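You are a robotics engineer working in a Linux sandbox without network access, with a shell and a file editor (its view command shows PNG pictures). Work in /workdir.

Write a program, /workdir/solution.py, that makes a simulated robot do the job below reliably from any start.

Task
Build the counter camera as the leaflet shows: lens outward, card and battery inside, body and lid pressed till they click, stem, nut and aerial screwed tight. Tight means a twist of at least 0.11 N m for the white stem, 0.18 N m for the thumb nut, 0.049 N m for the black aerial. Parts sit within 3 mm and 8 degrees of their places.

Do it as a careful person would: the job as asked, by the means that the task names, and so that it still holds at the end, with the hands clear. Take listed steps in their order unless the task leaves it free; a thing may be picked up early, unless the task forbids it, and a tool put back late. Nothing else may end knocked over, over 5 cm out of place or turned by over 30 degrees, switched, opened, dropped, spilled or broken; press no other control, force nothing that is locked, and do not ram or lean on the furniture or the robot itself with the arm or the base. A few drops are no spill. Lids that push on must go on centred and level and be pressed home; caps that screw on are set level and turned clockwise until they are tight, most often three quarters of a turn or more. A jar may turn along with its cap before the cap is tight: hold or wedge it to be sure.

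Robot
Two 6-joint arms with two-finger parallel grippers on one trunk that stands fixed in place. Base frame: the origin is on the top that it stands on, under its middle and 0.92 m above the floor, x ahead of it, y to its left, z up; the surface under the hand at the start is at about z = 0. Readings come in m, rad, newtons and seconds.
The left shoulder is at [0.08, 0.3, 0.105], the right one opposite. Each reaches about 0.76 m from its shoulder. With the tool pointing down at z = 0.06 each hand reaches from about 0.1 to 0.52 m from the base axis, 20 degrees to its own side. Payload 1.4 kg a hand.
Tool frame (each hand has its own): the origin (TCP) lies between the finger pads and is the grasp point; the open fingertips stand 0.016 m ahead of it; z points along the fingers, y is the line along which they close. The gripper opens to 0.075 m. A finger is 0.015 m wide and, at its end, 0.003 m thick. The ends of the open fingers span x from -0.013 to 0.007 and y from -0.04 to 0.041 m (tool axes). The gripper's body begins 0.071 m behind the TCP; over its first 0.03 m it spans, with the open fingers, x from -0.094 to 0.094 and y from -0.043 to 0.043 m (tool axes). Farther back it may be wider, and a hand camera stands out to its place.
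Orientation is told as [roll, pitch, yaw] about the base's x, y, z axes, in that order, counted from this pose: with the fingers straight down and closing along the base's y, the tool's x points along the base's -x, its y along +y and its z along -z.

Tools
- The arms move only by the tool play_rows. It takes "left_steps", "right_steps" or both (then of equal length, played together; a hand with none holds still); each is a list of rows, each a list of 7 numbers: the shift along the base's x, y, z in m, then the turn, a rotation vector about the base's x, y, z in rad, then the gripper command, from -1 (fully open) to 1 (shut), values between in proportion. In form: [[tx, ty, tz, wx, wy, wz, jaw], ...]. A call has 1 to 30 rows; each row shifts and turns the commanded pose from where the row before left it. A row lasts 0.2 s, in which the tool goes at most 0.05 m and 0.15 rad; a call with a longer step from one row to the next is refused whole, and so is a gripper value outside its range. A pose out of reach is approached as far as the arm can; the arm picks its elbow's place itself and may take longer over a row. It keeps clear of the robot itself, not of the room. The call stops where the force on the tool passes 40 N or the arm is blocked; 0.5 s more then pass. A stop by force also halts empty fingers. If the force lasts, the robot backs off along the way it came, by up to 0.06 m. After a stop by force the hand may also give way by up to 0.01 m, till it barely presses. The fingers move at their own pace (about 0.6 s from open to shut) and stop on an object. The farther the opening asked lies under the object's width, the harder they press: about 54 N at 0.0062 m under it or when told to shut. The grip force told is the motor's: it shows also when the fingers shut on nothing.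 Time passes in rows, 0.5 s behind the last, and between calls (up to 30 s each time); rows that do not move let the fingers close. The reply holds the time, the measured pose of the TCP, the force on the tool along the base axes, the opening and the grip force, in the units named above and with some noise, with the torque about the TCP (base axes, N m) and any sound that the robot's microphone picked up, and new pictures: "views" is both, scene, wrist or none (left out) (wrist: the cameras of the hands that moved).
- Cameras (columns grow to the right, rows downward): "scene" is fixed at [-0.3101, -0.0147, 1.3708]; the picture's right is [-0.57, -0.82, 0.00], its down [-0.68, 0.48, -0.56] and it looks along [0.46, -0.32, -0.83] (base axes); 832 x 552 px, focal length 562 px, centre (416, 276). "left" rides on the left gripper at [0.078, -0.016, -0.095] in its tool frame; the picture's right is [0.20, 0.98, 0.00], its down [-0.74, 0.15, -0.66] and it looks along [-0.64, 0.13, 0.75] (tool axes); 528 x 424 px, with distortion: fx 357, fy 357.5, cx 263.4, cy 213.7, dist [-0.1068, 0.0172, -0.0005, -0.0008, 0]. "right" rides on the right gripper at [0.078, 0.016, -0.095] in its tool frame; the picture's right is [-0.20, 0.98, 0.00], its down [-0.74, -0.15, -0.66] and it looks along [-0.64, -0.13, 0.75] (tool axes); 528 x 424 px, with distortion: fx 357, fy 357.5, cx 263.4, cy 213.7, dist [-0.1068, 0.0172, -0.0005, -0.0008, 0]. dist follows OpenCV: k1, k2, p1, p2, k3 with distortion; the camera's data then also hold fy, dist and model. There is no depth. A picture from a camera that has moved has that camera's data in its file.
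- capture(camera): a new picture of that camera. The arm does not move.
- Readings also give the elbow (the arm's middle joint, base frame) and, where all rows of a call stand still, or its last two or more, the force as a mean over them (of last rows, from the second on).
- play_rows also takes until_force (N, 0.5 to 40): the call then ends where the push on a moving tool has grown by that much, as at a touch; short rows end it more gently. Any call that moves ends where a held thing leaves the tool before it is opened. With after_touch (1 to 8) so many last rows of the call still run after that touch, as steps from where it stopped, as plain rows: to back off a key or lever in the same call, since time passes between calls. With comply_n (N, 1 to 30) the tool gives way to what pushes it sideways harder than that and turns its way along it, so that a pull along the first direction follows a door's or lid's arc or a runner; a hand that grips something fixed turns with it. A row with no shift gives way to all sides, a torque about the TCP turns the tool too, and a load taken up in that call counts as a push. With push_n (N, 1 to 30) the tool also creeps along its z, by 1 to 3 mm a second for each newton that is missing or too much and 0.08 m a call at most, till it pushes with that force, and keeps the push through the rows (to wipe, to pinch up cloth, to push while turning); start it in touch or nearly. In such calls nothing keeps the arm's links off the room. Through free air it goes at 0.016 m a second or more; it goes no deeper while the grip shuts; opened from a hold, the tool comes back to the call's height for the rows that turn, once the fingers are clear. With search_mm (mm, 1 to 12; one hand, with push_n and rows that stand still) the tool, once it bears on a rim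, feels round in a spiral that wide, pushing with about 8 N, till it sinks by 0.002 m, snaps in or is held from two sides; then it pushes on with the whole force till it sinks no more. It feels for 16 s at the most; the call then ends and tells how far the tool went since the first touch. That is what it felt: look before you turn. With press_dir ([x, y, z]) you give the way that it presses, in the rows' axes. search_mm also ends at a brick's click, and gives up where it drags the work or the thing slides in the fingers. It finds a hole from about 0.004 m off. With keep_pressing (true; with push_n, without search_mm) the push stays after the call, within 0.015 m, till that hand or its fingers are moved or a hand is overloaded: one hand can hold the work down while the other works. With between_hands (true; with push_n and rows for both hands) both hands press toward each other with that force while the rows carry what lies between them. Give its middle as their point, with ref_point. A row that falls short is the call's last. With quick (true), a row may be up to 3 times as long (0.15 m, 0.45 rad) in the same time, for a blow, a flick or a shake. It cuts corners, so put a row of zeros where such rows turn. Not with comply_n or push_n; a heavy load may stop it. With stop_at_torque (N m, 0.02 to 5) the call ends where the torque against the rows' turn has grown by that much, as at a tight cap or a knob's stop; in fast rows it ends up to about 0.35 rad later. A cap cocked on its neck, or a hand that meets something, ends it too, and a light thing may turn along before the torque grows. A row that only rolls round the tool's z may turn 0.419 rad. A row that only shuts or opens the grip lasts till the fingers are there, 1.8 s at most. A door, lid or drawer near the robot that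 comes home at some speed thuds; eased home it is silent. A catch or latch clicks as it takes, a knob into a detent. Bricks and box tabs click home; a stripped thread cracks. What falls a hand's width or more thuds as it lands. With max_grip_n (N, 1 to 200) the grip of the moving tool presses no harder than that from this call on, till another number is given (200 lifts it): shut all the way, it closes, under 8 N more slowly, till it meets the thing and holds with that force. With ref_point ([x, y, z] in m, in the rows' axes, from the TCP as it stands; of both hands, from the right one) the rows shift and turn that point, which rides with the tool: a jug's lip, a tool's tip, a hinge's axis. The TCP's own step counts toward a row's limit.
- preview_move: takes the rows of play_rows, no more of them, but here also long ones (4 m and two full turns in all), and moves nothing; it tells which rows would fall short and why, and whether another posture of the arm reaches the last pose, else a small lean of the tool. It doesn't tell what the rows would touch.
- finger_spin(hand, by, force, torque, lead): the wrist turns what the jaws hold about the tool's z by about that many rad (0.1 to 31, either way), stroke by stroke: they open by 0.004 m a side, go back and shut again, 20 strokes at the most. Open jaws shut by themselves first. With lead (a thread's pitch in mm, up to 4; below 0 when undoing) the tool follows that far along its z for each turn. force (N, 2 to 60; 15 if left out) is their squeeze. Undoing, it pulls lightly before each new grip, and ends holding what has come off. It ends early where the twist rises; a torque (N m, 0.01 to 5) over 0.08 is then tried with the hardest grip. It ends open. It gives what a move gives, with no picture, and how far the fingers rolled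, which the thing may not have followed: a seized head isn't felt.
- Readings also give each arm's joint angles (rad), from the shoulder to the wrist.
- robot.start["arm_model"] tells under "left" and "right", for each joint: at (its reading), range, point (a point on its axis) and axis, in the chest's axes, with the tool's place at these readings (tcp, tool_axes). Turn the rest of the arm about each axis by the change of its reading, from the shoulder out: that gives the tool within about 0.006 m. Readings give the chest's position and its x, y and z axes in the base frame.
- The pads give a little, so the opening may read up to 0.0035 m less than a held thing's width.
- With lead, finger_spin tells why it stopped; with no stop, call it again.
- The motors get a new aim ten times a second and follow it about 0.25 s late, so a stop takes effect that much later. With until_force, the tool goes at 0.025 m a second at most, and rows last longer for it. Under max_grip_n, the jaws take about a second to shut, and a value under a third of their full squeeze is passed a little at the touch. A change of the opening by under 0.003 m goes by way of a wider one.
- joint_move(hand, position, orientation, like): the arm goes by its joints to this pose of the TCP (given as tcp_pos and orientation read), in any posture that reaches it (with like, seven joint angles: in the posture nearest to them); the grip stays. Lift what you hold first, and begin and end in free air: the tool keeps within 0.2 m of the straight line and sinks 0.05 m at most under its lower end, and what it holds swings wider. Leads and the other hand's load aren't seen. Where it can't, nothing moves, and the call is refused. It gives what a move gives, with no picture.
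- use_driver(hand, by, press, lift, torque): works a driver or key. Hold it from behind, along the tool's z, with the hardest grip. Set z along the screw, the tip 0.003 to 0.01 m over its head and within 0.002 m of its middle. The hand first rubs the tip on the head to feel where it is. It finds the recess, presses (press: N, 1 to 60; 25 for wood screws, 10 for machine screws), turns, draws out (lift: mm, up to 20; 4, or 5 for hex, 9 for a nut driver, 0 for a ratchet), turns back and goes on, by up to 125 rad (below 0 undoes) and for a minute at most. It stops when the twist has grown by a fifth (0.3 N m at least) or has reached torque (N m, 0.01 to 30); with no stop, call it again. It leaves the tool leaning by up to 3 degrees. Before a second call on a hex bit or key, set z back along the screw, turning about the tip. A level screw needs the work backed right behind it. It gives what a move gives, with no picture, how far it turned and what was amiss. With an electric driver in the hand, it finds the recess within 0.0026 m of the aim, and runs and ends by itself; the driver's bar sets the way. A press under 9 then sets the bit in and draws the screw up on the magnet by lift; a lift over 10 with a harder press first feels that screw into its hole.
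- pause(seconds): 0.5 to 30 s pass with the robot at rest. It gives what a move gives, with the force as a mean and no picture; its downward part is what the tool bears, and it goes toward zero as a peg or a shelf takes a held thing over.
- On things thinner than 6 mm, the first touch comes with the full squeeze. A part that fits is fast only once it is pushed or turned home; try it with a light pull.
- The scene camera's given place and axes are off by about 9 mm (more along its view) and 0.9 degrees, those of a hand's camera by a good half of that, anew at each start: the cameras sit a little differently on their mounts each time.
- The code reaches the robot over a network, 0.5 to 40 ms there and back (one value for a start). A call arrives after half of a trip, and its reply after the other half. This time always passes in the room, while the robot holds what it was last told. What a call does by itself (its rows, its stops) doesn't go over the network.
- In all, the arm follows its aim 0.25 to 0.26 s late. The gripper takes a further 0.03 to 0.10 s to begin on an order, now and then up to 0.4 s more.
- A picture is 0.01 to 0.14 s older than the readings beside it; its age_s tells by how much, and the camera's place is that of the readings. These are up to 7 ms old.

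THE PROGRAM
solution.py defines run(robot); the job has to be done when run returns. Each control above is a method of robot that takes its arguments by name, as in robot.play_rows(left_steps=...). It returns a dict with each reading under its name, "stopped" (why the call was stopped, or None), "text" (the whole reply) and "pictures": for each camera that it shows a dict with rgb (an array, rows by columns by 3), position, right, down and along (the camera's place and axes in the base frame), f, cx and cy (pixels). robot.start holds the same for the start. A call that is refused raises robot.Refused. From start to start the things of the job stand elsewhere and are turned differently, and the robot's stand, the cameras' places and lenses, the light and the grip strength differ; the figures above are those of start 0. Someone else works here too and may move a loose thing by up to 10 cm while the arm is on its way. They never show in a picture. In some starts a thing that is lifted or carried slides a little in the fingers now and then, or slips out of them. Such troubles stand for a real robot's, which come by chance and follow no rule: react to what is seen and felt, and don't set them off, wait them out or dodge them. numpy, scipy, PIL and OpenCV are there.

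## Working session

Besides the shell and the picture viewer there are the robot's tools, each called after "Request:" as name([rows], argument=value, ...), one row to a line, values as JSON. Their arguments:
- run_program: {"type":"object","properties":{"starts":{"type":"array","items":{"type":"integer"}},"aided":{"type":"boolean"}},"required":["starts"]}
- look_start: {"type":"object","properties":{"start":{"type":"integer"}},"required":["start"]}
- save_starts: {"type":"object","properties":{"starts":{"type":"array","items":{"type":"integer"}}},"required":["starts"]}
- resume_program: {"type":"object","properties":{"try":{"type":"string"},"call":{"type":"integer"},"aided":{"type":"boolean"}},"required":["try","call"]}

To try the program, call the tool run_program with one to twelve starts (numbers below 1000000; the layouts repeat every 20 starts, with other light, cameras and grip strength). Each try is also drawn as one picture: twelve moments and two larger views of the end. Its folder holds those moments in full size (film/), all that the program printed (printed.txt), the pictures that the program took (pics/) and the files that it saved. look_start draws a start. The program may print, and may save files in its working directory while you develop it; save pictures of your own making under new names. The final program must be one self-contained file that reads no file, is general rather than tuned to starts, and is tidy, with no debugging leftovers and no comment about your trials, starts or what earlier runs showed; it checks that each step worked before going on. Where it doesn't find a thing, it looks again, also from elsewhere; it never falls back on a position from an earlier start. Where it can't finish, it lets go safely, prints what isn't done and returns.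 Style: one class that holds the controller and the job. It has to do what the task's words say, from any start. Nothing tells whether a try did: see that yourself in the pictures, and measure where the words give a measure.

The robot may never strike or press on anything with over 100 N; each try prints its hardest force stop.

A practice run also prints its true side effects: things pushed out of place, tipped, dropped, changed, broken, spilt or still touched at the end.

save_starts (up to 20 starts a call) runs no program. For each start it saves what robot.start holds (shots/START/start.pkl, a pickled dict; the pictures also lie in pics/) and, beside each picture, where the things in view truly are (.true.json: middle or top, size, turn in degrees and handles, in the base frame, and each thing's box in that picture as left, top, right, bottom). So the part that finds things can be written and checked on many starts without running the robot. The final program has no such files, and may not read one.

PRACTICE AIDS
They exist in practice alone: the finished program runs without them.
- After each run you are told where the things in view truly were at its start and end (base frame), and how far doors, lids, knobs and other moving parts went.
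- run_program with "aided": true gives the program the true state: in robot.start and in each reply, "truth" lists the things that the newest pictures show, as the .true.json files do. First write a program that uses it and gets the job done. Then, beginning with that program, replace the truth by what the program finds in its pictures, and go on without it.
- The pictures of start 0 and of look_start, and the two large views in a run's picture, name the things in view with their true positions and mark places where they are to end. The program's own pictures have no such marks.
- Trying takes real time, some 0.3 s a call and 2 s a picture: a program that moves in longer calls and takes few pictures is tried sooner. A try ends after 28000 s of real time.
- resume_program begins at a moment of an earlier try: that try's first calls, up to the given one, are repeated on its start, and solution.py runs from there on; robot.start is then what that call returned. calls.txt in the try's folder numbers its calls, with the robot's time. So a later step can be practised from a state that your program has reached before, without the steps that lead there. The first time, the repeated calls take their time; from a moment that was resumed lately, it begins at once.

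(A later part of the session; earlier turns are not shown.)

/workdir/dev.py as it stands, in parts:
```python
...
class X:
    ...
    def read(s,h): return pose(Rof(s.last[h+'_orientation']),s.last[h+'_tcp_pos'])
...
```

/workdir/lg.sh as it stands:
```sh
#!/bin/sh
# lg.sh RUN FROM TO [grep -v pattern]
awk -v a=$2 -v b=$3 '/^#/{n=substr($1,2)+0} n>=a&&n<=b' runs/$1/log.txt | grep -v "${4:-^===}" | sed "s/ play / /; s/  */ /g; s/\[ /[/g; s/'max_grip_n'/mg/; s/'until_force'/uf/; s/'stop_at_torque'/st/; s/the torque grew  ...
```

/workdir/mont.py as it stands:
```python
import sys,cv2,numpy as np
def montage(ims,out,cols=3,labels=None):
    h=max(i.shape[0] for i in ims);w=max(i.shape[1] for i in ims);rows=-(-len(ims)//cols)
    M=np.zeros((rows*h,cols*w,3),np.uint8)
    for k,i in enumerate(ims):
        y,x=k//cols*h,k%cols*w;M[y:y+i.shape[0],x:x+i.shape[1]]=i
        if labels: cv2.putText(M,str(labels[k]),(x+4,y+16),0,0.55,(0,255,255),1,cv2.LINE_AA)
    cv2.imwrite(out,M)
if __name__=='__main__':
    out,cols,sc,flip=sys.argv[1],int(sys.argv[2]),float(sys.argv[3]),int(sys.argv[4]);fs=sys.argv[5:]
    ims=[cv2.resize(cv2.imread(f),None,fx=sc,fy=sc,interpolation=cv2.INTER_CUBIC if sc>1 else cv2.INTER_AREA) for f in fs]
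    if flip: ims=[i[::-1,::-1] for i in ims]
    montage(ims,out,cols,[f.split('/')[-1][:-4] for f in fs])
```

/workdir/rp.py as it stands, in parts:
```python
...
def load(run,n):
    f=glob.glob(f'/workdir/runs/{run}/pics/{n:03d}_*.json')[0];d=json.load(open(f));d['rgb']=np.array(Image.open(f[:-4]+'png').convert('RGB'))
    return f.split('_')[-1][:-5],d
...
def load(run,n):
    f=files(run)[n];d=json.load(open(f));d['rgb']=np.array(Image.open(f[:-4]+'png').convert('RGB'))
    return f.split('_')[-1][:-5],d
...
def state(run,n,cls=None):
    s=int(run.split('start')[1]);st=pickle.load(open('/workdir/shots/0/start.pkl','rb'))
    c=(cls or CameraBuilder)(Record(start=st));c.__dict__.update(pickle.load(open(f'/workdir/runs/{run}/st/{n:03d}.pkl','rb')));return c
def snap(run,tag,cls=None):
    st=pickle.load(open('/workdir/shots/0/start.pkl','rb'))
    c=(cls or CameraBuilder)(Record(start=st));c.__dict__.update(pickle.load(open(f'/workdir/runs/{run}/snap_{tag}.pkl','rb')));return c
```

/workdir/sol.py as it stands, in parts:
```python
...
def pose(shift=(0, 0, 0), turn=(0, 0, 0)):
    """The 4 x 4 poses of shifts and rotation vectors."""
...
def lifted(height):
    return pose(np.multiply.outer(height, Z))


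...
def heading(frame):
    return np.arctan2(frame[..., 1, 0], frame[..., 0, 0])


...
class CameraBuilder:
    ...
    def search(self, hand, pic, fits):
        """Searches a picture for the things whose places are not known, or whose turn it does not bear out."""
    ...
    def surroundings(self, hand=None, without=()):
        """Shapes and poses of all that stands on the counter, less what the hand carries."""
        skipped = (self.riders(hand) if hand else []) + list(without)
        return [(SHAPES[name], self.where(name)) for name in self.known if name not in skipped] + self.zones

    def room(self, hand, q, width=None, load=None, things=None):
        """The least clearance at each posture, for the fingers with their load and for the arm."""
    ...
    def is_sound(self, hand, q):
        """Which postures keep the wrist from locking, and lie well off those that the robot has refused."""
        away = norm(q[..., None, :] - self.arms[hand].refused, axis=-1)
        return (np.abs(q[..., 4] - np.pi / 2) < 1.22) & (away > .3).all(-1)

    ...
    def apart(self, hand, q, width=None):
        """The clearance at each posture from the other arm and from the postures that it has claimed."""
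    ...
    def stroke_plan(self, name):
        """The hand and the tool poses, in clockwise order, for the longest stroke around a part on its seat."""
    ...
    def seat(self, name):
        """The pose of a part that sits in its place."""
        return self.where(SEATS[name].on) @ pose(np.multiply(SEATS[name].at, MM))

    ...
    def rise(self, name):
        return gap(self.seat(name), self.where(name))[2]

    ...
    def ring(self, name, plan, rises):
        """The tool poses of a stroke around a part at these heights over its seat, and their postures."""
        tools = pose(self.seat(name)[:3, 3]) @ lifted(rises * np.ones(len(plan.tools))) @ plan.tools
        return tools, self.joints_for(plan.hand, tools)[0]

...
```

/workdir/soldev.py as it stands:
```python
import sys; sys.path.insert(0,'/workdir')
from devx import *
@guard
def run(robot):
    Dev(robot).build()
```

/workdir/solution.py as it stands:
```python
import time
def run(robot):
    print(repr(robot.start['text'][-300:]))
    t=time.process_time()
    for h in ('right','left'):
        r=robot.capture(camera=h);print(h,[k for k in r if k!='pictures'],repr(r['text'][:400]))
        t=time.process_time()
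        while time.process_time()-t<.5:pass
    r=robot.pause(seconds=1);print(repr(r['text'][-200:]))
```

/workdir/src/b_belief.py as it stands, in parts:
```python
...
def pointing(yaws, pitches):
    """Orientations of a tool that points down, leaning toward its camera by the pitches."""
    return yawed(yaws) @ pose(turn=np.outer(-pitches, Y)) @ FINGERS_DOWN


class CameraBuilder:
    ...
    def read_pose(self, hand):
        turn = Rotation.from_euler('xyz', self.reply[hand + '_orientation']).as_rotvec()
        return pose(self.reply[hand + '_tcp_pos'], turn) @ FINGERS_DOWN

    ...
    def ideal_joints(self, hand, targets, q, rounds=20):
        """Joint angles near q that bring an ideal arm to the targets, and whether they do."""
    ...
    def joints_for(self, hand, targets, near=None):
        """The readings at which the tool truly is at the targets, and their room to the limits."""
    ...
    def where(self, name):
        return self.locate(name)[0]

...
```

```bash
cd /workdir; cp soldev.py solution.py; W=200 ./lg.sh 026_start61 646 655 "^===\|look" | cut -c1-100;  W=200 ./lg.sh 026_start61 733 742 "^===\|look" | cut -c1-100; W=200 ./lg.sh 026_start61 776 786 "^===\|look" | cut -c1-100; for r in "44 655 657" "46 724 728" "47 761 765" "48 525 528" "44 868 874" "46 888 891"; do set -- $r; W=200 ./lg.sh 026_start$1 $2 $3 "^===\|look\|HEARD" | cut -c1-100; echo; done
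```

```text
#646 r n1 [279.2 -23.5 146 ] F[-0 -2 0] M-0.02 w55.7 g42 {mg: 45} 
#647 r n1 [279.6 -23.8 145.9] F[-0 1 -0] M0.00 w55.6 g33 {mg: 40} 
#648 r n3 [280 -23.9 146.5] F[1 -1 -4] M0.05 w55.6 g33 
#649 r n1 [280.3 -24 147 ] F[1 1 -2] M0.00 w55.6 g33 
#650 r n1 [280.2 -23.8 147.1] F[1 -0 -5] M0.01 w55.6 g33 
#651 r n1 [280.2 -23.6 147.1] F[2 2 -4] M0.01 w55.6 g33 
#652 r n1 [280.6 -23.8 147.1] F[2 0 -6] M0.02 w55.6 g33 
#653 r n1 [280.5 -23.8 147.4] F[1 -0 -7] M-0.01 w55.6 g33 
#654 r n1 [280.8 -23 149.7] F[-2 -2 -4] M0.04 w55.6 g33 heard: pop
HEARD 654 ['pop'] -1
#655 r n1 [289.9 -9.9 173.2] F[-1 -1 -2] M0.01 w55.6 g33 
#733 r n1 [279 -24.8 146.1] F[-0 2 1] M0.01 w55.5 g41 {mg: 45} 
#734 r n1 [278.9 -24.9 146.1] F[-0 1 1] M0.00 w55.6 g32 {mg: 40} 
#735 r n2 [278.9 -24.4 146.9] F[-2 -1 -6] M-0.01 w55.6 g33 
#736 r n1 [279 -24.4 147.1] F[1 1 -5] M-0.02 w55.6 g33 
#737 r n1 [279 -24.3 147.2] F[0 -1 -6] M0.03 w55.6 g33 
#738 r n1 [279.5 -24.2 147.6] F[1 2 -6] M-0.03 w55.6 g32 
#739 r n1 [279.2 -24 147.5] F[0 -1 -8] M0.01 w55.6 g33 
#740 r n1 [279.3 -24.2 147.8] F[2 2 -6] M0.00 w55.6 g33 
#741 r n1 [284.1 -17 165.7] F[1 0 -2] M0.00 w55.6 g33 heard: pop
HEARD 741 ['pop'] -1
#742 r n6 [281.2 -19.3 153.4] F[-1 -3 0] M0.06 w55.6 g33 
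#776 r n1 [282.6 -20.1 154.8] F[0 2 0] M-0.02 w72.1 g0 
#777 r n1 [282.4 -20.9 154.4] F[-2 -2 1] M-0.08 w55.6 g43 {mg: 45} 
#778 r n1 [282.1 -21 154.5] F[-1 -1 0] M0.00 w55.6 g33 {mg: 40} 
#779 r n4 [286.7 -13.7 162.4] F[2 2 0] M-0.02 w55.6 g33 
#780 r n4 [282.4 -19.8 155.1] F[1 1 2] M0.00 w55.6 g34 
#781 r n3 [280.9 -19.7 154 ] F[1 -0 6] M0.04 w55.6 g33 
#782 r n3 [280.2 -19.9 153.2] F[-0 -1 6] M0.01 w55.6 g33 
#783 r n3 [279.5 -20.5 152.4] F[0 -0 10] M-0.03 w55.6 g33 
#784 r n9 [280.6 -19.9 155.1] F[0 2 2] M-0.05 w55.6 g33 
#785 r n1 [279.9 -19.2 154.9] F[0 1 1] M0.01 w65.4 g0 
#786 r n6 [278.7 -19.5 204.5] F[-0 -2 -1] M0.04 w65.4 g0 
PRINT Setback: a latch did not take
TAP 786 body
#656 r n1 [307.8 -51.1 197 ] F[0 1 2] M0.01 w0.0 g1 heard: snap
#657 r n3 [307.6 -51.4 196.3] F[-2 -1 2] M-0.02 w0.0 g1 

#724 l n1 [300 33.7 196.8] F[1 -1 1] M0.01 w0.1 g5 
#725 l n4 [298.6 33.7 195.8] F[1 -1 5] M0.01 w0.1 g6 
#726 l n4 [298 33.6 194.8] F[-2 0 5] M-0.01 w0.1 g6 
#727 l n4 [296.8 34.5 192.7] F[0 -1 10] M-0.04 w0.1 g6 heard: snap
#728 l n9 [299.2 33.8 195.7] F[1 -3 2] M0.05 w0.1 g6 

#761 r n1 [312.8 -36.7 196.8] F[0 0 1] M0.02 w0.0 g0 
#762 r n3 [312.6 -37 196.2] F[-0 -1 3] M-0.02 w0.0 g0 
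#763 r n3 [312.2 -37.6 195 ] F[1 0 8] M0.02 w0.0 g0 
#764 r n3 [312.4 -38.2 193.3] F[2 0 9] M0.01 w0.0 g0 heard: snap
#765 r n10 [313.1 -37.5 195.6] F[0 -0 1] M-0.01 w0.0 g0 

#525 r n4 [238.9 -52.6 197.8] F[0 1 1] M-0.02 w0.1 g0 
#527 r n1 [239.1 -52.1 196.6] F[0 0 2] M-0.05 w0.1 g0 heard: snap
#528 r n3 [238.4 -52.5 195.8] F[0 1 4] M0.02 w0.1 g0 

#868 l n4 [336.5 -23.1 174.7] F[-0 1 -1] M-0.01 w0.0 g0 
#870 l n1 [334.4 -24.6 175.5] F[-0 1 -2] M0.01 w0.0 g0 
#871 l n1 [334.9 -25.9 176 ] F[-3 2 -3] M-0.08 w0.0 g0 
#872 l n1 [336.1 -26.8 174.3] F[2 -2 1] M0.01 w0.0 g0 
#873 l n4 [335.7 -25.9 172.3] F[-0 -0 1] M0.01 w0.0 g0 heard: snap
#874 l n4 [335.9 -25.9 172.7] F[-1 0 -1] M-0.04 w0.0 g0 

#888 r n1 [320.1 -3 211 ] F[0 -1 -0] M0.03 w0.1 g10 
#890 r n4 [320.9 -1.4 173.3] F[2 1 1] M0.00 w0.1 g9 heard: snap
```

```bash
cd /workdir; grep -h "^stroke" runs/026_start44/log.txt | awk '{printf "%s:%s:%s:%s:%s ",$2,$3,$4,$5,$8}'; echo; grep -h "^FEEL" runs/026*/log.txt | sed 's/  */ /g; s/\[ /[/g' | awk '{print}' | grep -v "True" | cut -c1-110; grep -h "^MOVED\|^SLID" runs/026*/log.txt | cut -c1-100
```

```text
165:stem:10:False:3.7 172:stem:10:False:3.5 179:stem:10:False:3.0 188:stem:10:False:2.5 195:stem:10:False:2.0 202:stem:10:False:1.6 209:stem:10:False:1.0 216:stem:10:False:0.6 224:stem:10:True:0.2 230:stem:10:True:0.2 356:nut:10:False:6.7 364:nut:10:False:6.2 371:nut:10:False:5.7 378:nut:10:False:3.5 385:nut:10:False:5.0 392:nut:10:False:2.7 399:nut:10:False:4.1 408:nut:10:False:1.9 415:nut:10:False:3.3 423:nut:10:False:3.0 430:nut:10:False:2.6 437:nut:10:False:0.7 444:nut:10:False:1.8 453:nut:10:False:1.7 461:nut:10:False:1.4 470:nut:10:False:1.2 478:nut:10:True:-1.1 486:nut:10:True:-1.1 719:aerial:7:False:3.5 726:aerial:7:False:3.2 733:aerial:7:False:2.9 740:aerial:7:False:2.7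 749:aerial:7:False:2.4 756:aerial:7:False:2.3 763:aerial:7:False:1.9 770:aerial:7:False:1.7 777:aerial:7:False:1.4 783:aerial:7:False:1.3 791:aerial:7:False:0.9 800:aerial:7:False:0.7 809:aerial:7:False:0.5 816:aerial:7:False:0.4 823:aerial:7:False:0.5 830:aerial:7:True:0.4 837:aerial:7:False:0.3 845:aerial:7:False:0.4 851:aerial:7:True:0.4 858:aerial:7:True:0.5 
FEEL 259 arm [-0.2 0.2 29.8 -1.3 4.4 0. ] False 3 -> [-0.5 0.9 23.9]
FEEL 272 arm [0.6 -0.3 28.2 0.9 -0.8 -2.5] False 3 -> [-0.1 0.9 23.8]
FEEL 285 arm [1.3 -0.3 29.4 -1.6 1.3 4.1] False 3 -> [1.2 0.9 23.6]
FEEL 592 battery [-0.7 0.9 48.3 1.4 -1.7 -0.6] False 3 -> [0.2 0.7 43.2]
FEEL 226 nut [1.3 -0.7 14.8 -1.6 -0.4 -4.8] False 3 -> [0.5 -1.5 10.6]
FEEL 282 nut [-0.4 0.1 14.4 -1.1 0.1 -2.2] False 3 -> [0.1 -0.9 9.3]
FEEL 622 battery [0.6 1.2 48.7 -3. 1.1 -5.9] False 3 -> [0.5 2.5 43.8]
FEEL 59 stem [-0.2 -0.3 15.4 -2.4 0.7 -0.7] False 3 -> [0.7 -1.8 10.9]
FEEL 65 stem [-0.4 -0.2 13.1 -1.7 3. 3.4] False 3 -> [-0.9 -0.1 10.9]
FEEL 77 stem [0.3 -1. 15.2 0.5 -0.9 0.6] False 3 -> [1.2 -1.7 10.6]
FEEL 91 stem [0.2 1.7 15.4 -0.2 0.9 -2.6] False 3 -> [0.3 0.5 10.7]
FEEL 104 stem [-1. -0.6 16.2 -1.1 -1.4 1.5] False 3 -> [-1.1 -1.5 10.8]
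FEEL 120 stem [1.2 -0.2 14.6 -2. 3.4 -0.4] False 3 -> [0.8 -0.4 11.1]
FEEL 577 battery [1.7 -0.3 48.5 -4. -6.9 1.1] False 3 -> [2.7 1.8 42.9]
FEEL 589 battery [0.7 -0.1 48. 1.5 -10.1 -11.6] False 3 -> [1.9 -0.8 42.4]
FEEL 607 battery [-0.1 -1.3 48.4 -0.8 1. 0.2] False 3 -> [1. -2.7 43.3]
FEEL 623 battery [0.1 1.7 48.3 0.4 -2. -5. ] False 3 -> [0.6 1.3 43.7]
FEEL 636 battery [-0.5 -0.5 46.4 1.7 -0.3 -0.5] False 3 -> [-0.2 0.2 43.8]
FEEL 648 battery [1.2 0.2 48.7 4. 0.6 -3.7] False 3 -> [1.6 1.2 43.1]
FEEL 668 battery [-1.3 0.7 47.1 4.2 0.8 -0.4] False 3 -> [-0.3 2.5 43. ]
FEEL 692 battery [0.9 -0.5 46.5 1.2 1.8 -2.4] False 3 -> [0.2 2. 41.6]
FEEL 205 nut [-0.4 0.3 15.3 6.4 -4.8 -9.1] False 3 -> [0.5 0.8 9.9]
FEEL 211 nut [0. -0.7 15.6 -2. -5.4 -2.2] False 3 -> [0.9 0.3 9.6]
FEEL 399 body [-0. -0.5 11.5 -2.5 -1.6 -1.6] False 3 -> [1.2 -1.4 6.9]
FEEL 61 stem [-0.6 -0.2 14.9 0.7 -2. 1. ] False 3 -> [-0.6 -0.5 10.5]
FEEL 79 stem [0.6 0.1 15.4 1. -1.2 1.2] False 3 -> [0.6 1. 10. ]
FEEL 453 body [0.6 -1. 11. -1.1 5.2 -5.7] False 3 -> [1.4 -0.8 6.6]
FEEL 616 battery [-0.3 -1.9 45.1 -10.7 3.9 -2. ] False 3 -> [-1.1 -2.5 43.4]
FEEL 579 aerial [-0. -0.2 14.3 1.1 2.5 1.3] False 3 -> [0.5 -0.7 8.9]
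SLID 129 stem [  3.3  -2.7  -0.5 -52.5 -67.3 -16.9]
SLID 140 stem [-2.9  1.7  1.1 41.5 63.9 29.1]
SLID 326 nut [ -2.   -1.6  -2.  -83.1   5.   93.7]
SLID 578 battery [  1.8   0.5   0.2  -0.4 -84.2  62.9]
SLID 589 battery [  1.3  -1.6   1.9 -44.2 -98.8  27.2]
SLID 597 battery [ -5.    0.2  -0.5   9.  106.3 -55. ]
SLID 598 battery [   4.3   -0.2    0.7  -11.7 -110.8   53.5]
SLID 603 battery [ -6.3   0.8  -0.4  16.4 117.1  21.2]
SLID 604 battery [   6.    -0.4    0.3  -13.8 -115.4  -16.6]
SLID 684 aerial [   2.2    5.9   -6.6   81.7   89.8 -120.3]
SLID 687 aerial [   0.7   -2.4    6.2  -23.4 -148.4  125.8]
SLID 60 stem [-1.7  1.2 -9.5 14.7 16.1  0.4]
MOVED 164 arm [0.137, 0.134, 0.007] -127.0 [0.145, 0.172, 0.007] -165.0 0
MOVED 179 arm [0.145, 0.172, 0.007] -165.0 [0.135, 0.172, 0.007] -154.0 0
SLID 182 arm [  6.8  -0.1  -7.9 166.7  30.2 135.1]
SLID 219 nut [  0.7   0.5  -0.8  -2.2 -66.1 108.4]
SLID 238 arm [  0.7  -2.6   2.3 -28.8 -23.    2.6]
SLID 502 body [  0.1  -2.4 -24.   10.    2.8 -12.3]
SLID 531 body [-0.2  3.7 -0.  62.9  4.  -1.5]
SLID 678 lid [ -0.2   1.4  -8.  138.5   1.    1.5]
SLID 695 lid [  0.2  -2.   -5.  -57.1  -2.4   0.9]
SLID 613 battery [ -0.9  -4.8   0.7 -75.6  21.5  31.5]
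SLID 70 stem [   3.8   -4.8   -3.5 -108.4  -96.   -11.5]
SLID 395 body [ 0.3 -3.5 -0.8 -6.2  0.6 -6.7]
SLID 405 body [ -1.   -5.5   2.   23.   27.1 -79.9]
SLID 409 body [  0.6   5.   -1.8 -22.9 -27.1  78.6]
MOVED 343 arm [0.215, 0.071, 0.007] 56.0 [0.222, 0.077, 0.007] 68.0 0
SLID 350 arm [ 10.9  -0.7   0.3  17.9  14.4 240.6]
MOVED 166 arm [0.337, 0.355, 0.007] 83.0 [0.342, 0.371, 0.007] 102.0 0
SLID 172 arm [ 17.   -2.6   0.3  11.1   1.6 339.2]
```

```bash
cd /workdir; export OMP_NUM_THREADS=1; cat > t2.py <<'E'
from rp import *
c=snap('026_start45','battery');name='battery';print(c.where(name)[:3,3]*1e3,heading(c.where(name))/DEG)
th=c.surroundings(without=[name]);F=c.where(name)
for h in SIDE:
  print(h)
  for pitch in range(-40,80,10):
    yaws=np.array([0,180,90,270])*DEG;T=F@pose((0,0,.052))@pointing(yaws,np.full(4,pitch*DEG))@pose(-PAD)
    T=lifted(np.array([0,.035]))[:,None]@T
    q,m=c.joints_for(h,T);r=[c.room(h,q[:,k],[.028,.028,.044,.044][k],np.zeros((0,3)),th) for k in range(4)]
    print(pitch,*['| m%5.2f s%d t%4.0f a%4.0f'%(m[:,k].min(),c.is_sound(h,q[:,k]).all(),r[k][0].min()*1e3,r[k][1].min()*1e3) if m[:,k].min()>-.2 else '|'+' '*22 for k in range(4)])
E
python3 t2.py
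```

```text
[ 99.3 -30.7  -0.4] 31.22664572185008
left
-40 | m 0.55 s1 t  32 a  12 |                       |                       |                      
-30 | m 0.46 s1 t  32 a  19 | m-0.03 s1 t -13 a-110 |                       |                      
-20 | m 0.38 s1 t  33 a  12 | m 0.09 s1 t -14 a -98 |                       |                      
-10 | m 0.29 s1 t  25 a   5 | m 0.19 s1 t -15 a -93 |                       | m 0.06 s1 t  30 a -34
0 | m 0.20 s1 t  14 a  -8 | m 0.29 s1 t -17 a -71 |                       | m 0.26 s1 t  18 a -32
10 | m 0.11 s1 t   3 a -30 | m 0.37 s1 t -16 a -51 |                       | m 0.45 s1 t   7 a -35
20 | m 0.00 s1 t  -5 a -52 | m 0.44 s1 t  -9 a -25 |                       | m 0.65 s1 t  -4 a -44
30 | m-0.12 s1 t -10 a -77 | m 0.50 s1 t   2 a -15 |                       | m 0.84 s1 t -14 a -50
40 |                       | m 0.54 s1 t  14 a   0 |                       | m 0.75 s1 t -22 a -61
50 |                       | m 0.56 s1 t  25 a  19 |                       | m 0.58 s1 t -27 a -70
60 |                       | m 0.42 s1 t  33 a  17 |                       | m 0.41 s1 t -27 a -53
70 |                       | m 0.25 s0 t  33 a  -7 |                       | m 0.25 s1 t -29 a -38
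right
-40 |                       | m 0.36 s1 t -15 a -21 |                       | m 0.04 s1 t  30 a  26
-30 | m-0.04 s1 t  32 a -19 | m 0.26 s1 t -13 a -40 | m-0.10 s1 t -31 a -90 | m-0.03 s1 t  30 a  15
-20 | m 0.08 s1 t  33 a -20 | m 0.16 s1 t -14 a -68 | m 0.04 s1 t -33 a -84 | m-0.10 s1 t  30 a   4
-10 | m 0.20 s1 t  25 a -23 | m 0.06 s1 t -15 a -79 | m 0.18 s1 t -35 a -72 |                      
0 | m 0.32 s1 t  14 a -17 | m-0.05 s1 t -17 a -54 | m 0.32 s1 t -32 a -56 |                      
10 | m 0.43 s1 t   3 a -19 |                       | m 0.45 s1 t -23 a -38 |                      
20 | m 0.52 s1 t  -5 a -34 |                       | m 0.57 s1 t -10 a -30 |                      
30 | m 0.61 s1 t -10 a -62 |                       | m 0.69 s1 t   4 a -14 |                      
40 | m 0.69 s1 t -12 a -81 |                       | m 0.64 s1 t  17 a   4 |                      
50 | m 0.64 s1 t -12 a -64 |                       | m 0.52 s1 t  30 a  25 |                      
60 | m 0.55 s1 t -16 a -35 |                       | m 0.40 s1 t  30 a  16 |                      
70 | m 0.35 s1 t -16 a -27 |                       | m 0.28 s1 t  31 a  -7 |                      
```

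View /workdir/shots/25/pics/000_scene.png

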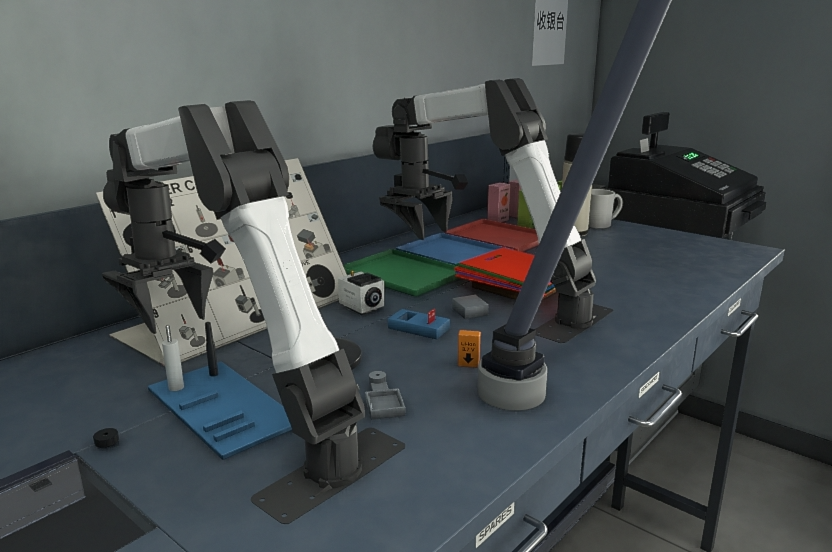

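```bash
cd /workdir; W=170 ./lg.sh 026_start44 575 606 "^===\| [lr] n" | cut -c1-150; python3 mont.py v/m.png 2 0.8 0 runs/026_start44/ov_597.jpg runs/026_start44/ov_598.jpg
```

```text
#575 look l body:92/75/8 batt:62/84/0w card:19/84/2 leaf:72/98/0 nut:14/92/5 lid:74/94/3
#577 look l body:92/76/2 batt:56/87/1w card:22/77/2 leaf:72/59/1 nut:13/100/1 lid:74/91/2
SLID 578 battery [1.8 0.5 0.2 -0.4 -84.2 62.9]
#578 look r righ:95/93/0 body:260/72/2 batt:51/94/4w bloc:36/94/9 foot:70/76/0w card:13/75/4 stem:24/100/0 nut:31/75/2
#582 look l body:112/67/8 batt:47/78/6 card:20/75/1 leaf:67/94/1 nut:18/94/2 lid:79/89/5
#583 look r righ:95/93/0 body:256/72/0 arm:27/79/5 batt:52/96/2 bloc:36/95/6 foot:69/74/2 card:7/70/0! stem:25/92/2 nut:33/72/1
#588 look l body:144/68/2 batt:44/75/0w card:19/75/0 leaf:63/95/0 nut:28/86/1 lid:85/90/0
SLID 589 battery [1.3 -1.6 1.9 -44.2 -98.8 27.2]
#589 look r righ:95/93/0 body:255/71/0 arm:27/79/2 batt:51/96/2w bloc:36/97/1 foot:69/70/4 stem:25/92/5 nut:33/72/1
FEEL 592 battery [-0.7 0.9 48.3 1.4 -1.7 -0.6] False 3 -> [0.2 0.7 43.2]
SLID 597 battery [-5 0.2 -0.5 9 106.3 -55 ]
#597 look l body:157/72/5 batt:54/92/14w card:21/61/1! leaf:62/95/1 nut:37/82/1 lid:87/89/1
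SLID 598 battery [4.3 -0.2 0.7 -11.7 -110.8 53.5]
#598 look r righ:95/95/0 body:256/72/1 arm:27/76/1 batt:51/95/2w bloc:36/97/1 foot:69/79/1 card:9/70/0! stem:25/92/5 nut:33/71/0
SLID 603 battery [-6.3 0.8 -0.4 16.4 117.1 21.2]
#603 look l body:148/74/5 batt:48/83/1w card:19/62/1! leaf:67/92/1 nut:35/85/2 lid:87/89/1
SLID 604 battery [6 -0.4 0.3 -13.8 -115.4 -16.6]
#604 look r righ:95/94/0 body:256/73/2 arm:29/80/0 batt:51/94/1w bloc:36/97/1 foot:69/79/1 card:8/70/0! stem:26/88/3 nut:33/75/0
```

View /workdir/v/m.png

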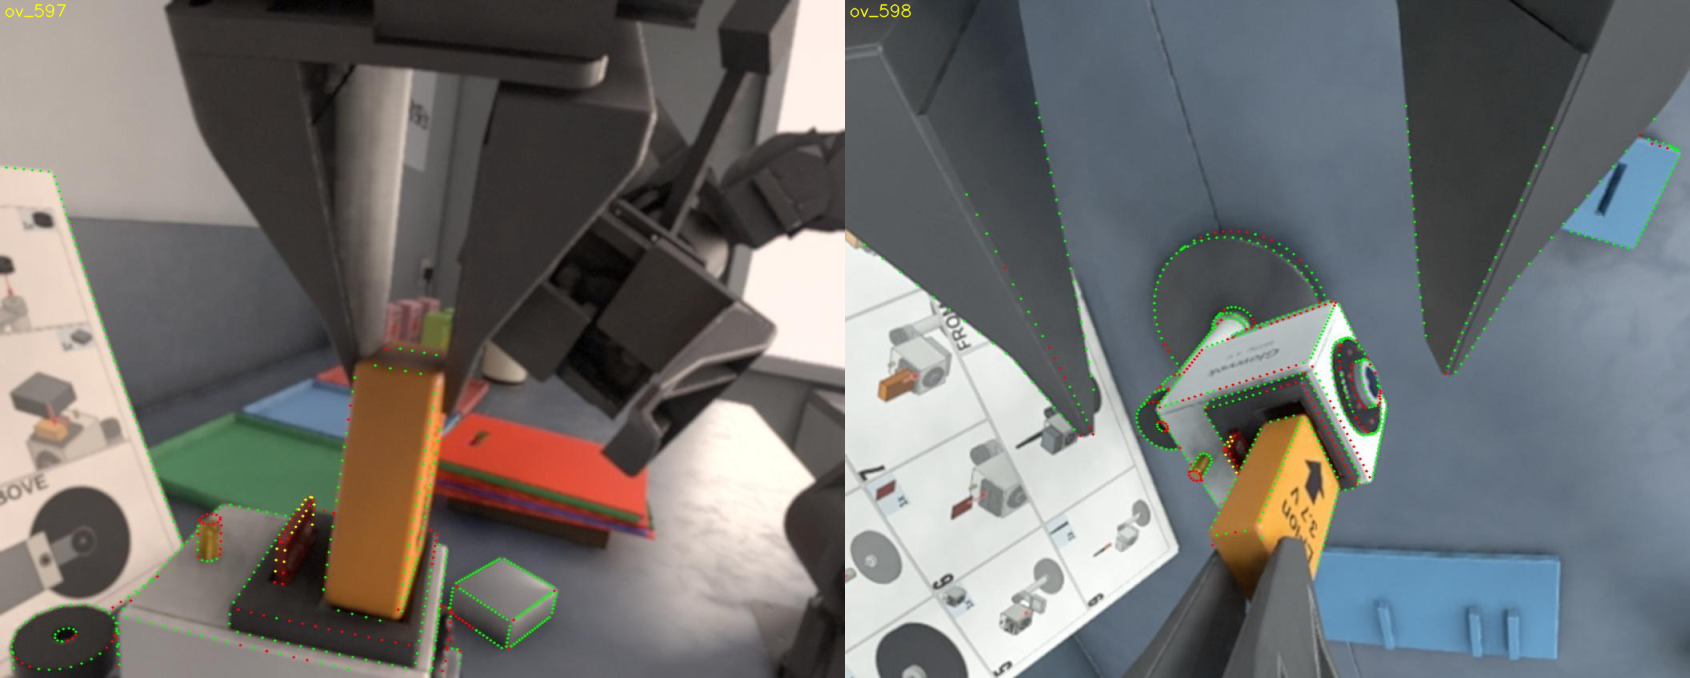

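```bash
cd /workdir; W=120 ./lg.sh 026_start47 404 416 "^===" ; W=120 ./lg.sh 026_start56 591 597 "^==="; for r in 44 46 61; do grep "^ADOPT" runs/026_start$r/log.txt | awk '{printf "%s:%s ",$2,$3} /merit/{printf "(%s) ",$NF}'; echo; done; grep "^ADOPT" runs/026_start61/log.txt | grep "lid\|arm\|card\|batt" | cut -c1-100
```

```text
#404 l n1 [318.2 46.1 131.7] F[0 -0 1] M-0.01 w38.5 g0 
#405 l n1 [318.4 46.6 131.7] F[0 -1 0] M0.02 w26.6 g18 {mg: 22.0} 
#406 l n18 [317.8 45.9 131.3] F[-2 1 0] M0.10 w26.6 g18 {st: 0.27} 
#407 l n1 [319.1 47.2 131.3] F[0 1 0] M0.04 w38.6 g0 
#408 l n19 [316 44.8 131.9] F[-3 3 -2] M-0.01 w38.6 g0 
stroke 408 nut 10 False sq22 rise 1.8 foot -68.0
#409 look l left:97/95/0 arm:93/91/5w body:127/80/1 nut:51/91/1 foot:48/74/1 boar:165/75/0 stem:38/100/0 leaf:39/84/0 li
#410 look r righ:100/86/0 arm:129/80/4 body:292/73/0 foot:88/76/0 batt:24/84/1 stem:44/96/0 nut:45/70/3w aeri:39/94/0
#411 l n1 [317.5 46.9 132.4] F[-0 -1 0] M-0.03 w38.6 g0 
#412 l n1 [317.9 47.3 132.3] F[-2 2 -2] M-0.04 w38.6 g0 
#413 l n1 [318.4 48.2 132.4] F[-1 1 -0] M0.02 w38.6 g0 
#414 l n1 [317.9 49.3 133.1] F[1 -0 1] M-0.01 w0.2 g0 {mg: 22.0} 
PRINT Setback: the fingers missed the nut
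#415 l n5 [317.8 49.6 153.5] F[-1 2 -1] M0.04 w0.2 g0 left hand out of reach, approached as far as the arm can: row 3 (r
#416 l n2 [338.8 29.6 174.1] F[2 -2 2] M-0.03 w0.2 g0 
#591 look r righ:100/96/0 batt:65/92/3
#592 r n1 [108.6 -106.4 52.3] F[0 1 2] M0.05 w33.4 g28 {mg: 30} 
#593 r n4 [108.5 -107.3 84.2] F[-0 0 -2] M0.02 w33.4 g28 
#594 r n21 [255.7 -47.9 254.4] F[-1 -0 -2] M-0.01 w33.4 g27 right hand out of reach, approached as far as the arm can: r
PRINT Setback: the right arm found no free way
#595 r n3 [271.8 -44.8 250.3] F[-1 -2 -4] M0.02 w33.4 g28 
#596 join r n0 [271.9 -45 249.5] F[-3 -2 -4] M-0.07 w33.4 g27 
#597 look r body:66/97/0 batt:57/98/0w boar:273/42/3!
8:stem (0.72) 8:aerial (0.90) 8:nut (0.74) 10:arm (0.67) 12:battery (0.82) 14:foot (0.69) 16:leaflet 18:block (0.90) 20:lid (0.66) 35:card (0.70) 41:board (0.76) 85:board (0.67) 113:body (0.85) 535:lid (0.79) 
8:stem (0.81) 8:aerial (0.90) 10:board (0.72) 12:foot (0.84) 12:body (0.78) 14:block (0.87) 14:card (0.77) 16:leaflet 16:lid (0.67) 18:nut (0.85) 32:battery (0.82) 100:arm (0.73) 
8:stem (0.76) 8:aerial (0.92) 10:board (0.87) 10:battery (0.72) 12:leaflet 12:foot (0.77) 12:body (0.75) 14:nut (0.87) 16:lid (0.77) 18:block (0.89) 18:card (0.67) 40:body (0.80) 161:lid (0.80) 183:lid (0.76) 185:arm (0.75) 199:lid (0.67) 642:board (0.81) 665:board (0.76) 800:board (0.79) 833:board (0.71) 
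ADOPT 10 battery [465   0  28] y61 t0 | true [461, -4, 29] 64.0 0 merit 0.72
ADOPT 16 lid [245 258  14] y-175 t7 | true [112, -16, 12] 112.0 0 merit 0.77
ADOPT 18 card [ 239 -186   22] y-58 t0 | true [251, -184, 24] -56.0 0 merit 0.67
ADOPT 161 lid [245 258  14] y6 t3 | true [112, -16, 12] 112.0 0 merit 0.80
ADOPT 183 lid [244 252  24] y-87 t25 | true [112, -16, 12] 112.0 0 merit 0.76
ADOPT 185 arm [212 256   7] y95 t0 | true [220, 256, 15] 95.0 8 merit 0.75
ADOPT 199 lid [341 414  12] y88 t0 | true [112, -16, 12] 112.0 0 merit 0.67
```

```bash
cd /workdir; W=150 ./lg.sh 026_start47 318 342 "^===\|look"; python3 mont.py v/m.png 2 0.6 0 runs/026_start61/ov_201.jpg runs/026_start47/ov_409.jpg runs/026_start47/ov_410.jpg runs/026_start44/ov_111.jpg; W=150 ./lg.sh 026_start61 199 201 "^===\| [lr] n" | head -5
```

```text
#318 l n1 [318.3 47.6 127.3] F[1 -0 0] M0.03 w39.3 g0 
#319 l n19 [315.1 44.1 128.6] F[1 -0 1] M-0.03 w39.3 g0 
stroke 319 nut 10 False sq22 rise 6.8 foot -68.0
#322 l n1 [316.8 46.1 127.5] F[1 -2 1] M0.03 w39.3 g0 
#323 l n1 [317.9 46.1 127.2] F[0 -1 0] M0.01 w27.5 g20 {mg: 22.0} 
#324 l n18 [317.9 45.9 127 ] F[-1 0 1] M0.07 w27.5 g20 {st: 0.27} 
#325 l n1 [318.3 46.5 127.1] F[1 -1 0] M0.00 w39.2 g0 
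#326 l n19 [315.8 44.7 127.5] F[2 -2 2] M-0.07 w39.2 g0 
stroke 326 nut 10 False sq22 rise 5.8 foot -68.0
#329 l n1 [316.6 45.8 126.8] F[1 -0 -0] M-0.01 w39.2 g0 
#330 l n1 [317.5 46 126.8] F[-1 1 1] M0.04 w27.6 g20 {mg: 22.0} 
#331 l n18 [318.9 47.5 127.2] F[3 -3 4] M0.10 w27.6 g20 {st: 0.27} 
#332 l n1 [318.2 47 126.4] F[0 -0 0] M0.01 w39.4 g0 
#333 l n19 [315 45.1 127.1] F[-3 4 -3] M-0.02 w39.4 g0 
stroke 333 nut 10 False sq22 rise 5.2 foot -68.0
#336 l n1 [317.9 45.9 126.6] F[0 -1 0] M0.00 w39.4 g0 
#337 l n1 [318.2 46.6 126.7] F[-2 0 2] M-0.02 w27.4 g19 {mg: 22.0} 
#338 l n18 [318 45.9 126 ] F[0 -0 -0] M0.09 w27.4 g20 {st: 0.27} 
#339 l n1 [318.5 46 126.1] F[-0 -1 -0] M0.05 w39.4 g0 
#340 l n19 [318.3 45.3 126.5] F[-1 0 -0] M-0.05 w39.4 g0 
stroke 340 nut 10 False sq22 rise 4.8 foot -68.0
#199 look l left:106/95/0 boar:8/79/0!
ADOPT 199 lid [341 414 12] y88 | true [112, -16, 12] 112.0 0 merit 0.67
#201 look l left:106/94/0 lid:80/74/8w
 stem [443 258 58] y-178 | true [450, 261, 59] -93.0 0 trust 4
 aerial [440 198 50] y-147 | true [446, 202, 52] -93.0 0 trust 4
```

View /workdir/v/m.png

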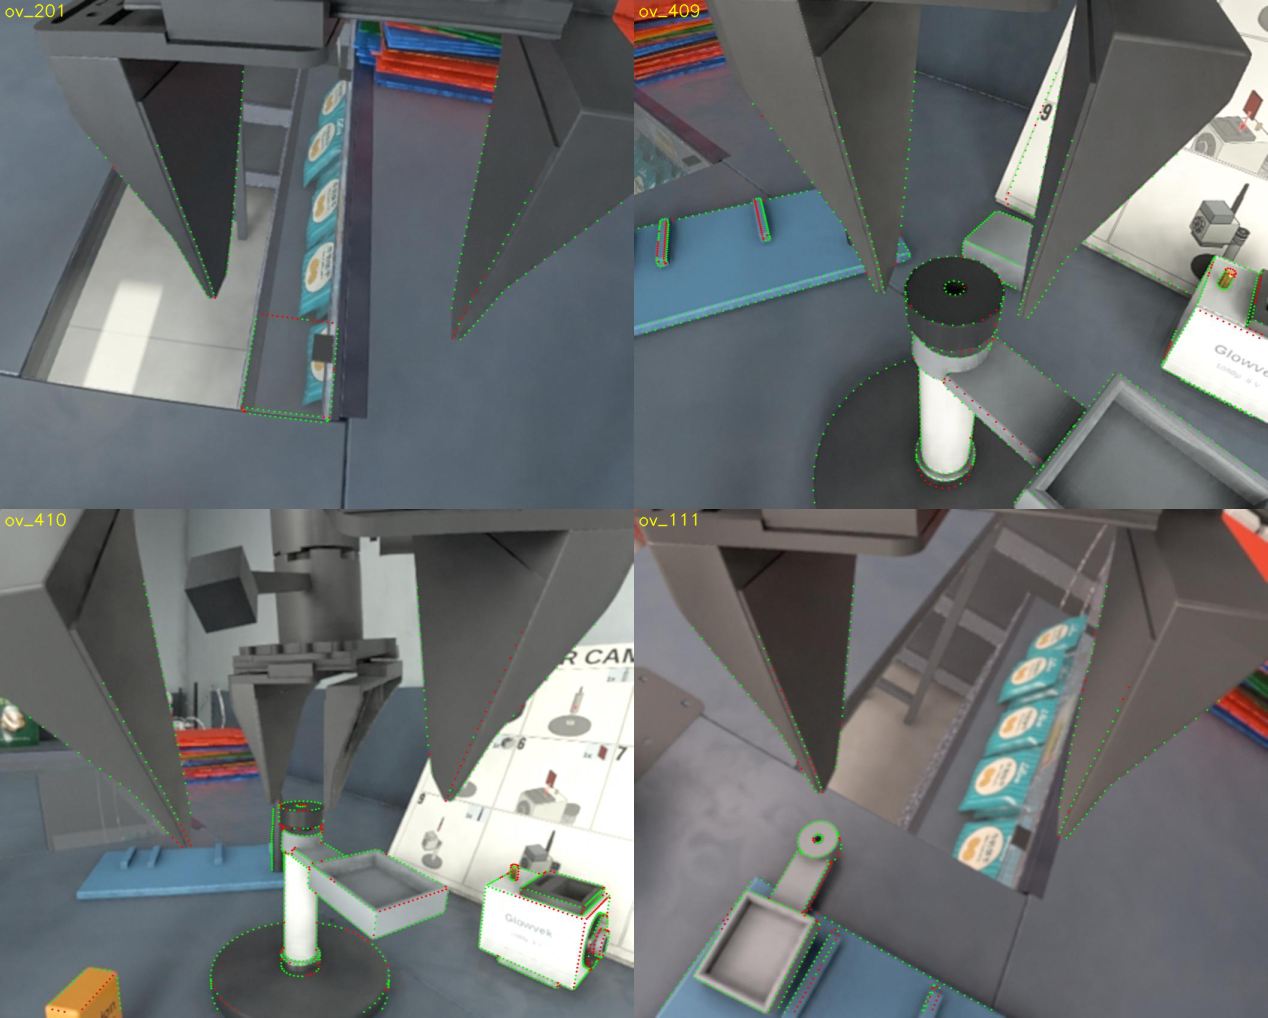

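```bash
cd /workdir; W=230 ./lg.sh 026_start47 340 404 "^===\|look" | awk '{print}' | cut -c1-200 | grep -v "^stroke" | awk 'NR>10' | cut -c1-110; W=330 ./lg.sh 026_start47 415 415 | head -1; grep "^#415" runs/026_start47/log.txt | cut -c90-400;  grep "^#594" runs/026_start56/log.txt | cut -c60-400
```

```text
#354 l n18 [318.3 46.8 126 ] F[-0 -1 2] M0.06 w27.4 g17 {st: 0.27} 
#355 l n1 [317.4 47.8 124.2] F[0 -0 1] M0.04 w39.2 g0 
#356 l n19 [316.6 44.7 127 ] F[3 -2 2] M0.01 w39.2 g0 
#359 l n1 [317.2 46 126.6] F[-1 1 -1] M-0.02 w39.2 g0 
#360 l n1 [318 46.7 126.8] F[-1 -0 0] M-0.03 w27.2 g18 {mg: 22.0} 
#361 l n18 [317.8 45.7 126.5] F[-1 -0 0] M0.05 w27.1 g18 {st: 0.27} 
#362 l n1 [318.3 45.9 126.5] F[0 -1 0] M0.03 w38.9 g0 
#363 l n19 [318.4 45.4 128.5] F[-0 -1 -1] M-0.02 w38.9 g0 
#366 l n1 [318.1 46 128 ] F[-2 2 -1] M-0.01 w38.9 g0 
#367 l n1 [317.3 46.2 128.4] F[-1 1 -2] M-0.01 w38.9 g0 
#368 l n1 [317.8 46.1 129 ] F[1 -1 0] M0.03 w38.9 g0 
#369 l n1 [317.6 46.2 129.5] F[2 -2 1] M-0.01 w27.1 g18 {mg: 22.0} 
#370 l n18 [317.5 46.4 129.3] F[3 -3 2] M0.06 w27.1 g18 {st: 0.27} 
#371 l n1 [316.8 47.3 129.2] F[0 1 -1] M0.04 w39.1 g0 
#372 l n19 [315.3 43.7 130.5] F[-3 2 -2] M-0.05 w39.1 g0 
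#375 l n1 [317.1 46 131.1] F[-0 -1 1] M0.02 w39.1 g0 
#376 l n1 [317.4 45.5 131.1] F[-0 -1 0] M0.03 w39.1 g0 
#377 l n1 [317.8 46 130 ] F[0 -1 -0] M-0.02 w39.1 g0 
#378 l n1 [317.9 46.8 127.7] F[-1 -0 0] M0.00 w27.0 g20 {mg: 22.0} 
#379 l n18 [317.8 46.4 126.9] F[-3 2 0] M0.11 w27.0 g19 {st: 0.27} 
#380 l n1 [318.2 46.5 127.4] F[-1 0 -1] M0.01 w39.3 g0 
#381 l n19 [318.4 45.2 127.8] F[1 -0 -0] M-0.02 w39.3 g0 
#384 l n1 [317.6 45.5 128.2] F[2 -2 1] M0.03 w39.3 g0 
#385 l n1 [318.2 46.2 127.9] F[0 -0 -0] M0.03 w39.3 g0 
#386 l n1 [318.1 46.7 129.1] F[-0 -1 -0] M0.02 w39.3 g0 
#387 l n1 [318.1 46.7 130 ] F[0 0 0] M0.00 w26.8 g18 {mg: 22.0} 
#388 l n18 [318.3 46.6 129.5] F[-2 -0 0] M0.08 w26.8 g18 {st: 0.27} 
#389 l n1 [318.2 46.4 129.6] F[-0 0 0] M0.01 w38.9 g0 
#390 l n19 [315.6 45 133 ] F[-0 0 -1] M-0.04 w38.9 g0 
#393 l n1 [317.1 44.9 132.1] F[-2 3 -2] M-0.06 w38.9 g0 
#394 l n1 [318 46.2 131.8] F[-2 2 -2] M-0.02 w38.9 g0 
#395 l n1 [318.1 46.4 132 ] F[1 0 0] M0.02 w38.9 g0 
#396 l n1 [318.1 46.5 132 ] F[-1 0 0] M0.03 w26.9 g18 {mg: 22.0} 
#397 l n18 [318.9 47.2 131.9] F[2 -3 3] M0.07 w26.7 g22 {st: 0.27} 
#398 l n1 [319.5 47.6 131.7] F[-0 0 -0] M0.03 w38.5 g0 
#399 l n19 [316.9 44.4 132.1] F[0 -1 1] M-0.03 w38.5 g0 
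#402 l n1 [317.3 45.5 131.9] F[1 -0 1] M0.01 w38.5 g0 
#403 l n1 [318.4 46.1 131.5] F[-1 2 -1] M0.00 w38.5 g0 
#404 l n1 [318.2 46.1 131.7] F[0 -0 1] M-0.01 w38.5 g0 
#415 l n5 [317.8 49.6 153.5] F[-1 2 -1] M0.04 w0.2 g0 left hand out of reach, approached as far as the arm can: row 3 (row 3: joint 4 at its end (1 is at the shoulder); short by 0.006 m and 0.0 rad)
ach, approached as far as the arm can: row 3 (row 3: joint 4 at its end (1 is at the shoulder); short by 0.006 m and 0.0 rad)
.01 w33.4 g27  right hand out of reach, approached as far as the arm can: row 19 (row 19: joint 4 at its end (1 is at the shoulder); short by 0.007 m and 0.052 rad)
```

```bash
cd /workdir; export OMP_NUM_THREADS=1; cat > t2.py <<'E'
from rp import *
np.set_printoptions(precision=3)
for n in (320,341,357,364,373,382,391,400,409):
    c=state('026_start47',n);a=c.arms['left']
    print(n,'q',a.q,'trim',a.trim*1e3,'aim-read',(a.aim[:3,3]-c.read_pose('left')[:3,3])*1e3,'seat',c.seat('nut')[2,3]*1e3//.1/10,'rise %.1f'%(c.rise('nut')*1e3),'cmd-q',(c.ideal_joints('left',a.aim,a.q)[0]-a.q)*1e3//1,a.tied)
print(a.limits)
E
python3 t2.py | sed 's/  */ /g'
```

```text
320 q [0.734 0.377 1.288 1.446 1.741 1.149] trim [ 0.497 -4.853 2.438 0.687 4.773 5.59 ] aim-read [ 0.988 1.652 -0.277] seat 110.6 rise 6.8 cmd-q [-4. -4. 6. -5. 3. 0.] True
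341 q [0.725 0.376 1.298 1.429 1.739 1.14 ] trim [ -3.037 -4.873 13.82 -12.92 4.91 3.398] aim-read [-0.194 1.626 -2.693] seat 110.7 rise 4.8 cmd-q [ -1. -5. 17. -10. 6. 7.] True
357 q [0.728 0.376 1.296 1.435 1.738 1.144] trim [ -3.347 -3.241 20. -16.342 2.138 5.08 ] aim-read [ 0.279 1.613 -5.809] seat 110.8 rise 4.2 cmd-q [ -2. -4. 28. -21. 5. 5.] True
364 q [0.727 0.379 1.285 1.442 1.745 1.147] trim [ -1.359 -3.747 20. -19.951 4.918 5.413] aim-read [-0.25 0.954 -7.782] seat 110.8 rise 3.6 cmd-q [ -2. -9. 42. -34. 0. 3.] True
373 q [0.732 0.373 1.287 1.443 1.735 1.139] trim [ -2.092 -12.894 20. -20. -2.063 1.123] aim-read [ 1.166 1.465 -6.878] seat 110.9 rise 3.3 cmd-q [ -4. -11. 41. -35. 3. 7.] True
382 q [0.727 0.38 1.287 1.439 1.745 1.142] trim [ -1.391 -2.983 20. -20. 8.165 3.115] aim-read [-0.366 1.146 -8.068] seat 110.9 rise 2.9 cmd-q [ 0. -8. 42. -33. 4. 6.] True
391 q [0.727 0.372 1.278 1.454 1.734 1.142] trim [ -3.307 -14.397 20. -20. -2.318 0.795] aim-read [ 1.039 0.554 -9.693] seat 110.9 rise 2.5 cmd-q [ -1. -12. 54. -50. 5. 4.] True
400 q [0.728 0.372 1.281 1.445 1.737 1.139] trim [ -3.601 -11.226 20. -20. 3.574 0.765] aim-read [ 0.596 1.735 -10.278] seat 110.9 rise 2.0 cmd-q [ -2. -9. 52. -43. 8. 7.] True
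409 q [0.731 0.376 1.276 1.454 1.743 1.146] trim [ -2.635 -7.954 20. -20. 3.702 -0.247] aim-read [ 1.272 1.269 -11.497] seat 110.9 rise 1.8 cmd-q [ -4. -10. 59. -53. 2. 0.] True
[[-2.583 -1.536 0.035 -1.536 0.035 -2.059]
 [ 3.019 2.059 3.054 1.536 3.107 2.059]]
```

```bash
cd /workdir; export OMP_NUM_THREADS=1; cat > t2.py <<'E'
from rp import *
c=state('026_start47',320)
for run in sorted(glob.glob('runs/026*'))+sorted(glob.glob('runs/021*')):
    L=open(run+'/log.txt').read();D={}
    for n,name in re.findall(r'^stroke (\d+) (\w+)',L,re.M):
        h={'l':'left','r':'right'}[re.search(r'^#%s t\d+ play (\w)'%n,L,re.M)[1]]
        f=run+'/st/%03d.pkl'%(int(n)+1)
        if not os.path.exists(f):continue
        c.__dict__.update(pickle.load(open(f,'rb')));a=c.arms[h];D.setdefault(name,[]).append(np.r_[(a.aim[:3,3]-c.read_pose(h)[:3,3])*1e3,np.minimum(a.q-a.limits[0],a.limits[1]-a.q).min()])
    print(run[5:],*['%s %s m%.2f'%(k[:3],(np.mean(v[-3:],0)-np.mean(v[:3],0))[:3].round(),v[0][3]) for k,v in D.items()])
c=snap('026_start47','nut');c=state('026_start47',320);c.zones=snap('026_start47','nut').zones
p=c.stroke_plan('nut');T,q=c.ring('nut',p,.005);np.set_printoptions(precision=2);print(p.hand);print(q);print(c.apart('left',q)*1e3)
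E
python3 t2.py | sed 's/  */ /g'
```

```text
026_start44 ste [-0. -0. -1.] m0.25 nut [ 0. -0. 1.] m0.16 aer [ 1. 1. -0.] m0.29
026_start45 ste [-0. 1. 1.] m0.34 nut [ 1. -0. 1.] m0.18
026_start46 ste [ 1. -1. -0.] m0.22 nut [-0. -1. -1.] m0.18 aer [-0. 0. 2.] m0.14
026_start47 ste [-0. -1. -2.] m0.26 nut [-1. -1. 2.] m0.09 aer [-0. -1. -1.] m0.22
026_start48 ste [-0. -0. 0.] m0.31 nut [-0. -1. 0.] m0.15 aer [-1. -1. -1.] m0.22
026_start56 ste [ 0. -1. -1.] m0.27 nut [0. 0. 0.] m0.10 aer [-0. -0. -3.] m0.27
026_start61 ste [-0. -1. 0.] m0.25 nut [-1. 1. -3.] m0.14
026_start62 ste [ 0. 1. -0.] m0.23 nut [-0. -1. -2.] m0.18 aer [-0. -1. -1.] m0.21
021_start36
021_start37 ste [ 0. 0. -1.] m0.24 nut [-1. 1. 1.] m0.17 aer [-1. -2. -1.] m0.18
021_start38 ste [ 1. -1. -1.] m0.37 nut [-1. -2. 0.] m0.24 aer [-1. -1. -0.] m0.24
021_start39 ste [ 0. -0. -2.] m0.35 nut [ 1. -1. -0.] m0.32 aer [0. 0. 0.] m0.16
021_start40 ste [ 1. 1. -1.] m0.32 nut [-0. -0. -0.] m0.14 aer [-0. 0. 1.] m0.29
021_start41 ste [ 1. -0. 0.] m0.25
021_start42 ste [ 1. 1. -0.] m0.21 nut [-0. -2. -3.] m0.17 aer [-0. 1. -2.] m0.22
021_start43 ste [-0. -0. 0.] m0.30 nut [ 0. -1. -2.] m0.14 aer [-0. 0. -2.] m0.27
left
[[ 0.73 0.38 1.3 1.43 1.74 1.14]
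 [ 0.73 0.38 1.3 1.39 1.72 0.88]
 [ 0.74 0.38 1.3 1.36 1.69 0.63]
 [ 0.74 0.38 1.3 1.33 1.66 0.38]
 [ 0.75 0.38 1.3 1.32 1.62 0.13]
 [ 0.76 0.38 1.3 1.31 1.57 -0.12]
 [ 0.77 0.38 1.3 1.32 1.53 -0.37]
 [ 0.78 0.38 1.3 1.33 1.49 -0.62]
 [ 0.79 0.38 1.3 1.36 1.46 -0.88]
 [ 0.79 0.38 1.3 1.4 1.43 -1.13]]
[23.15 30.47 50.1 74.86 75.52 64.08 53.46 46.63 48.49 53.03]
```

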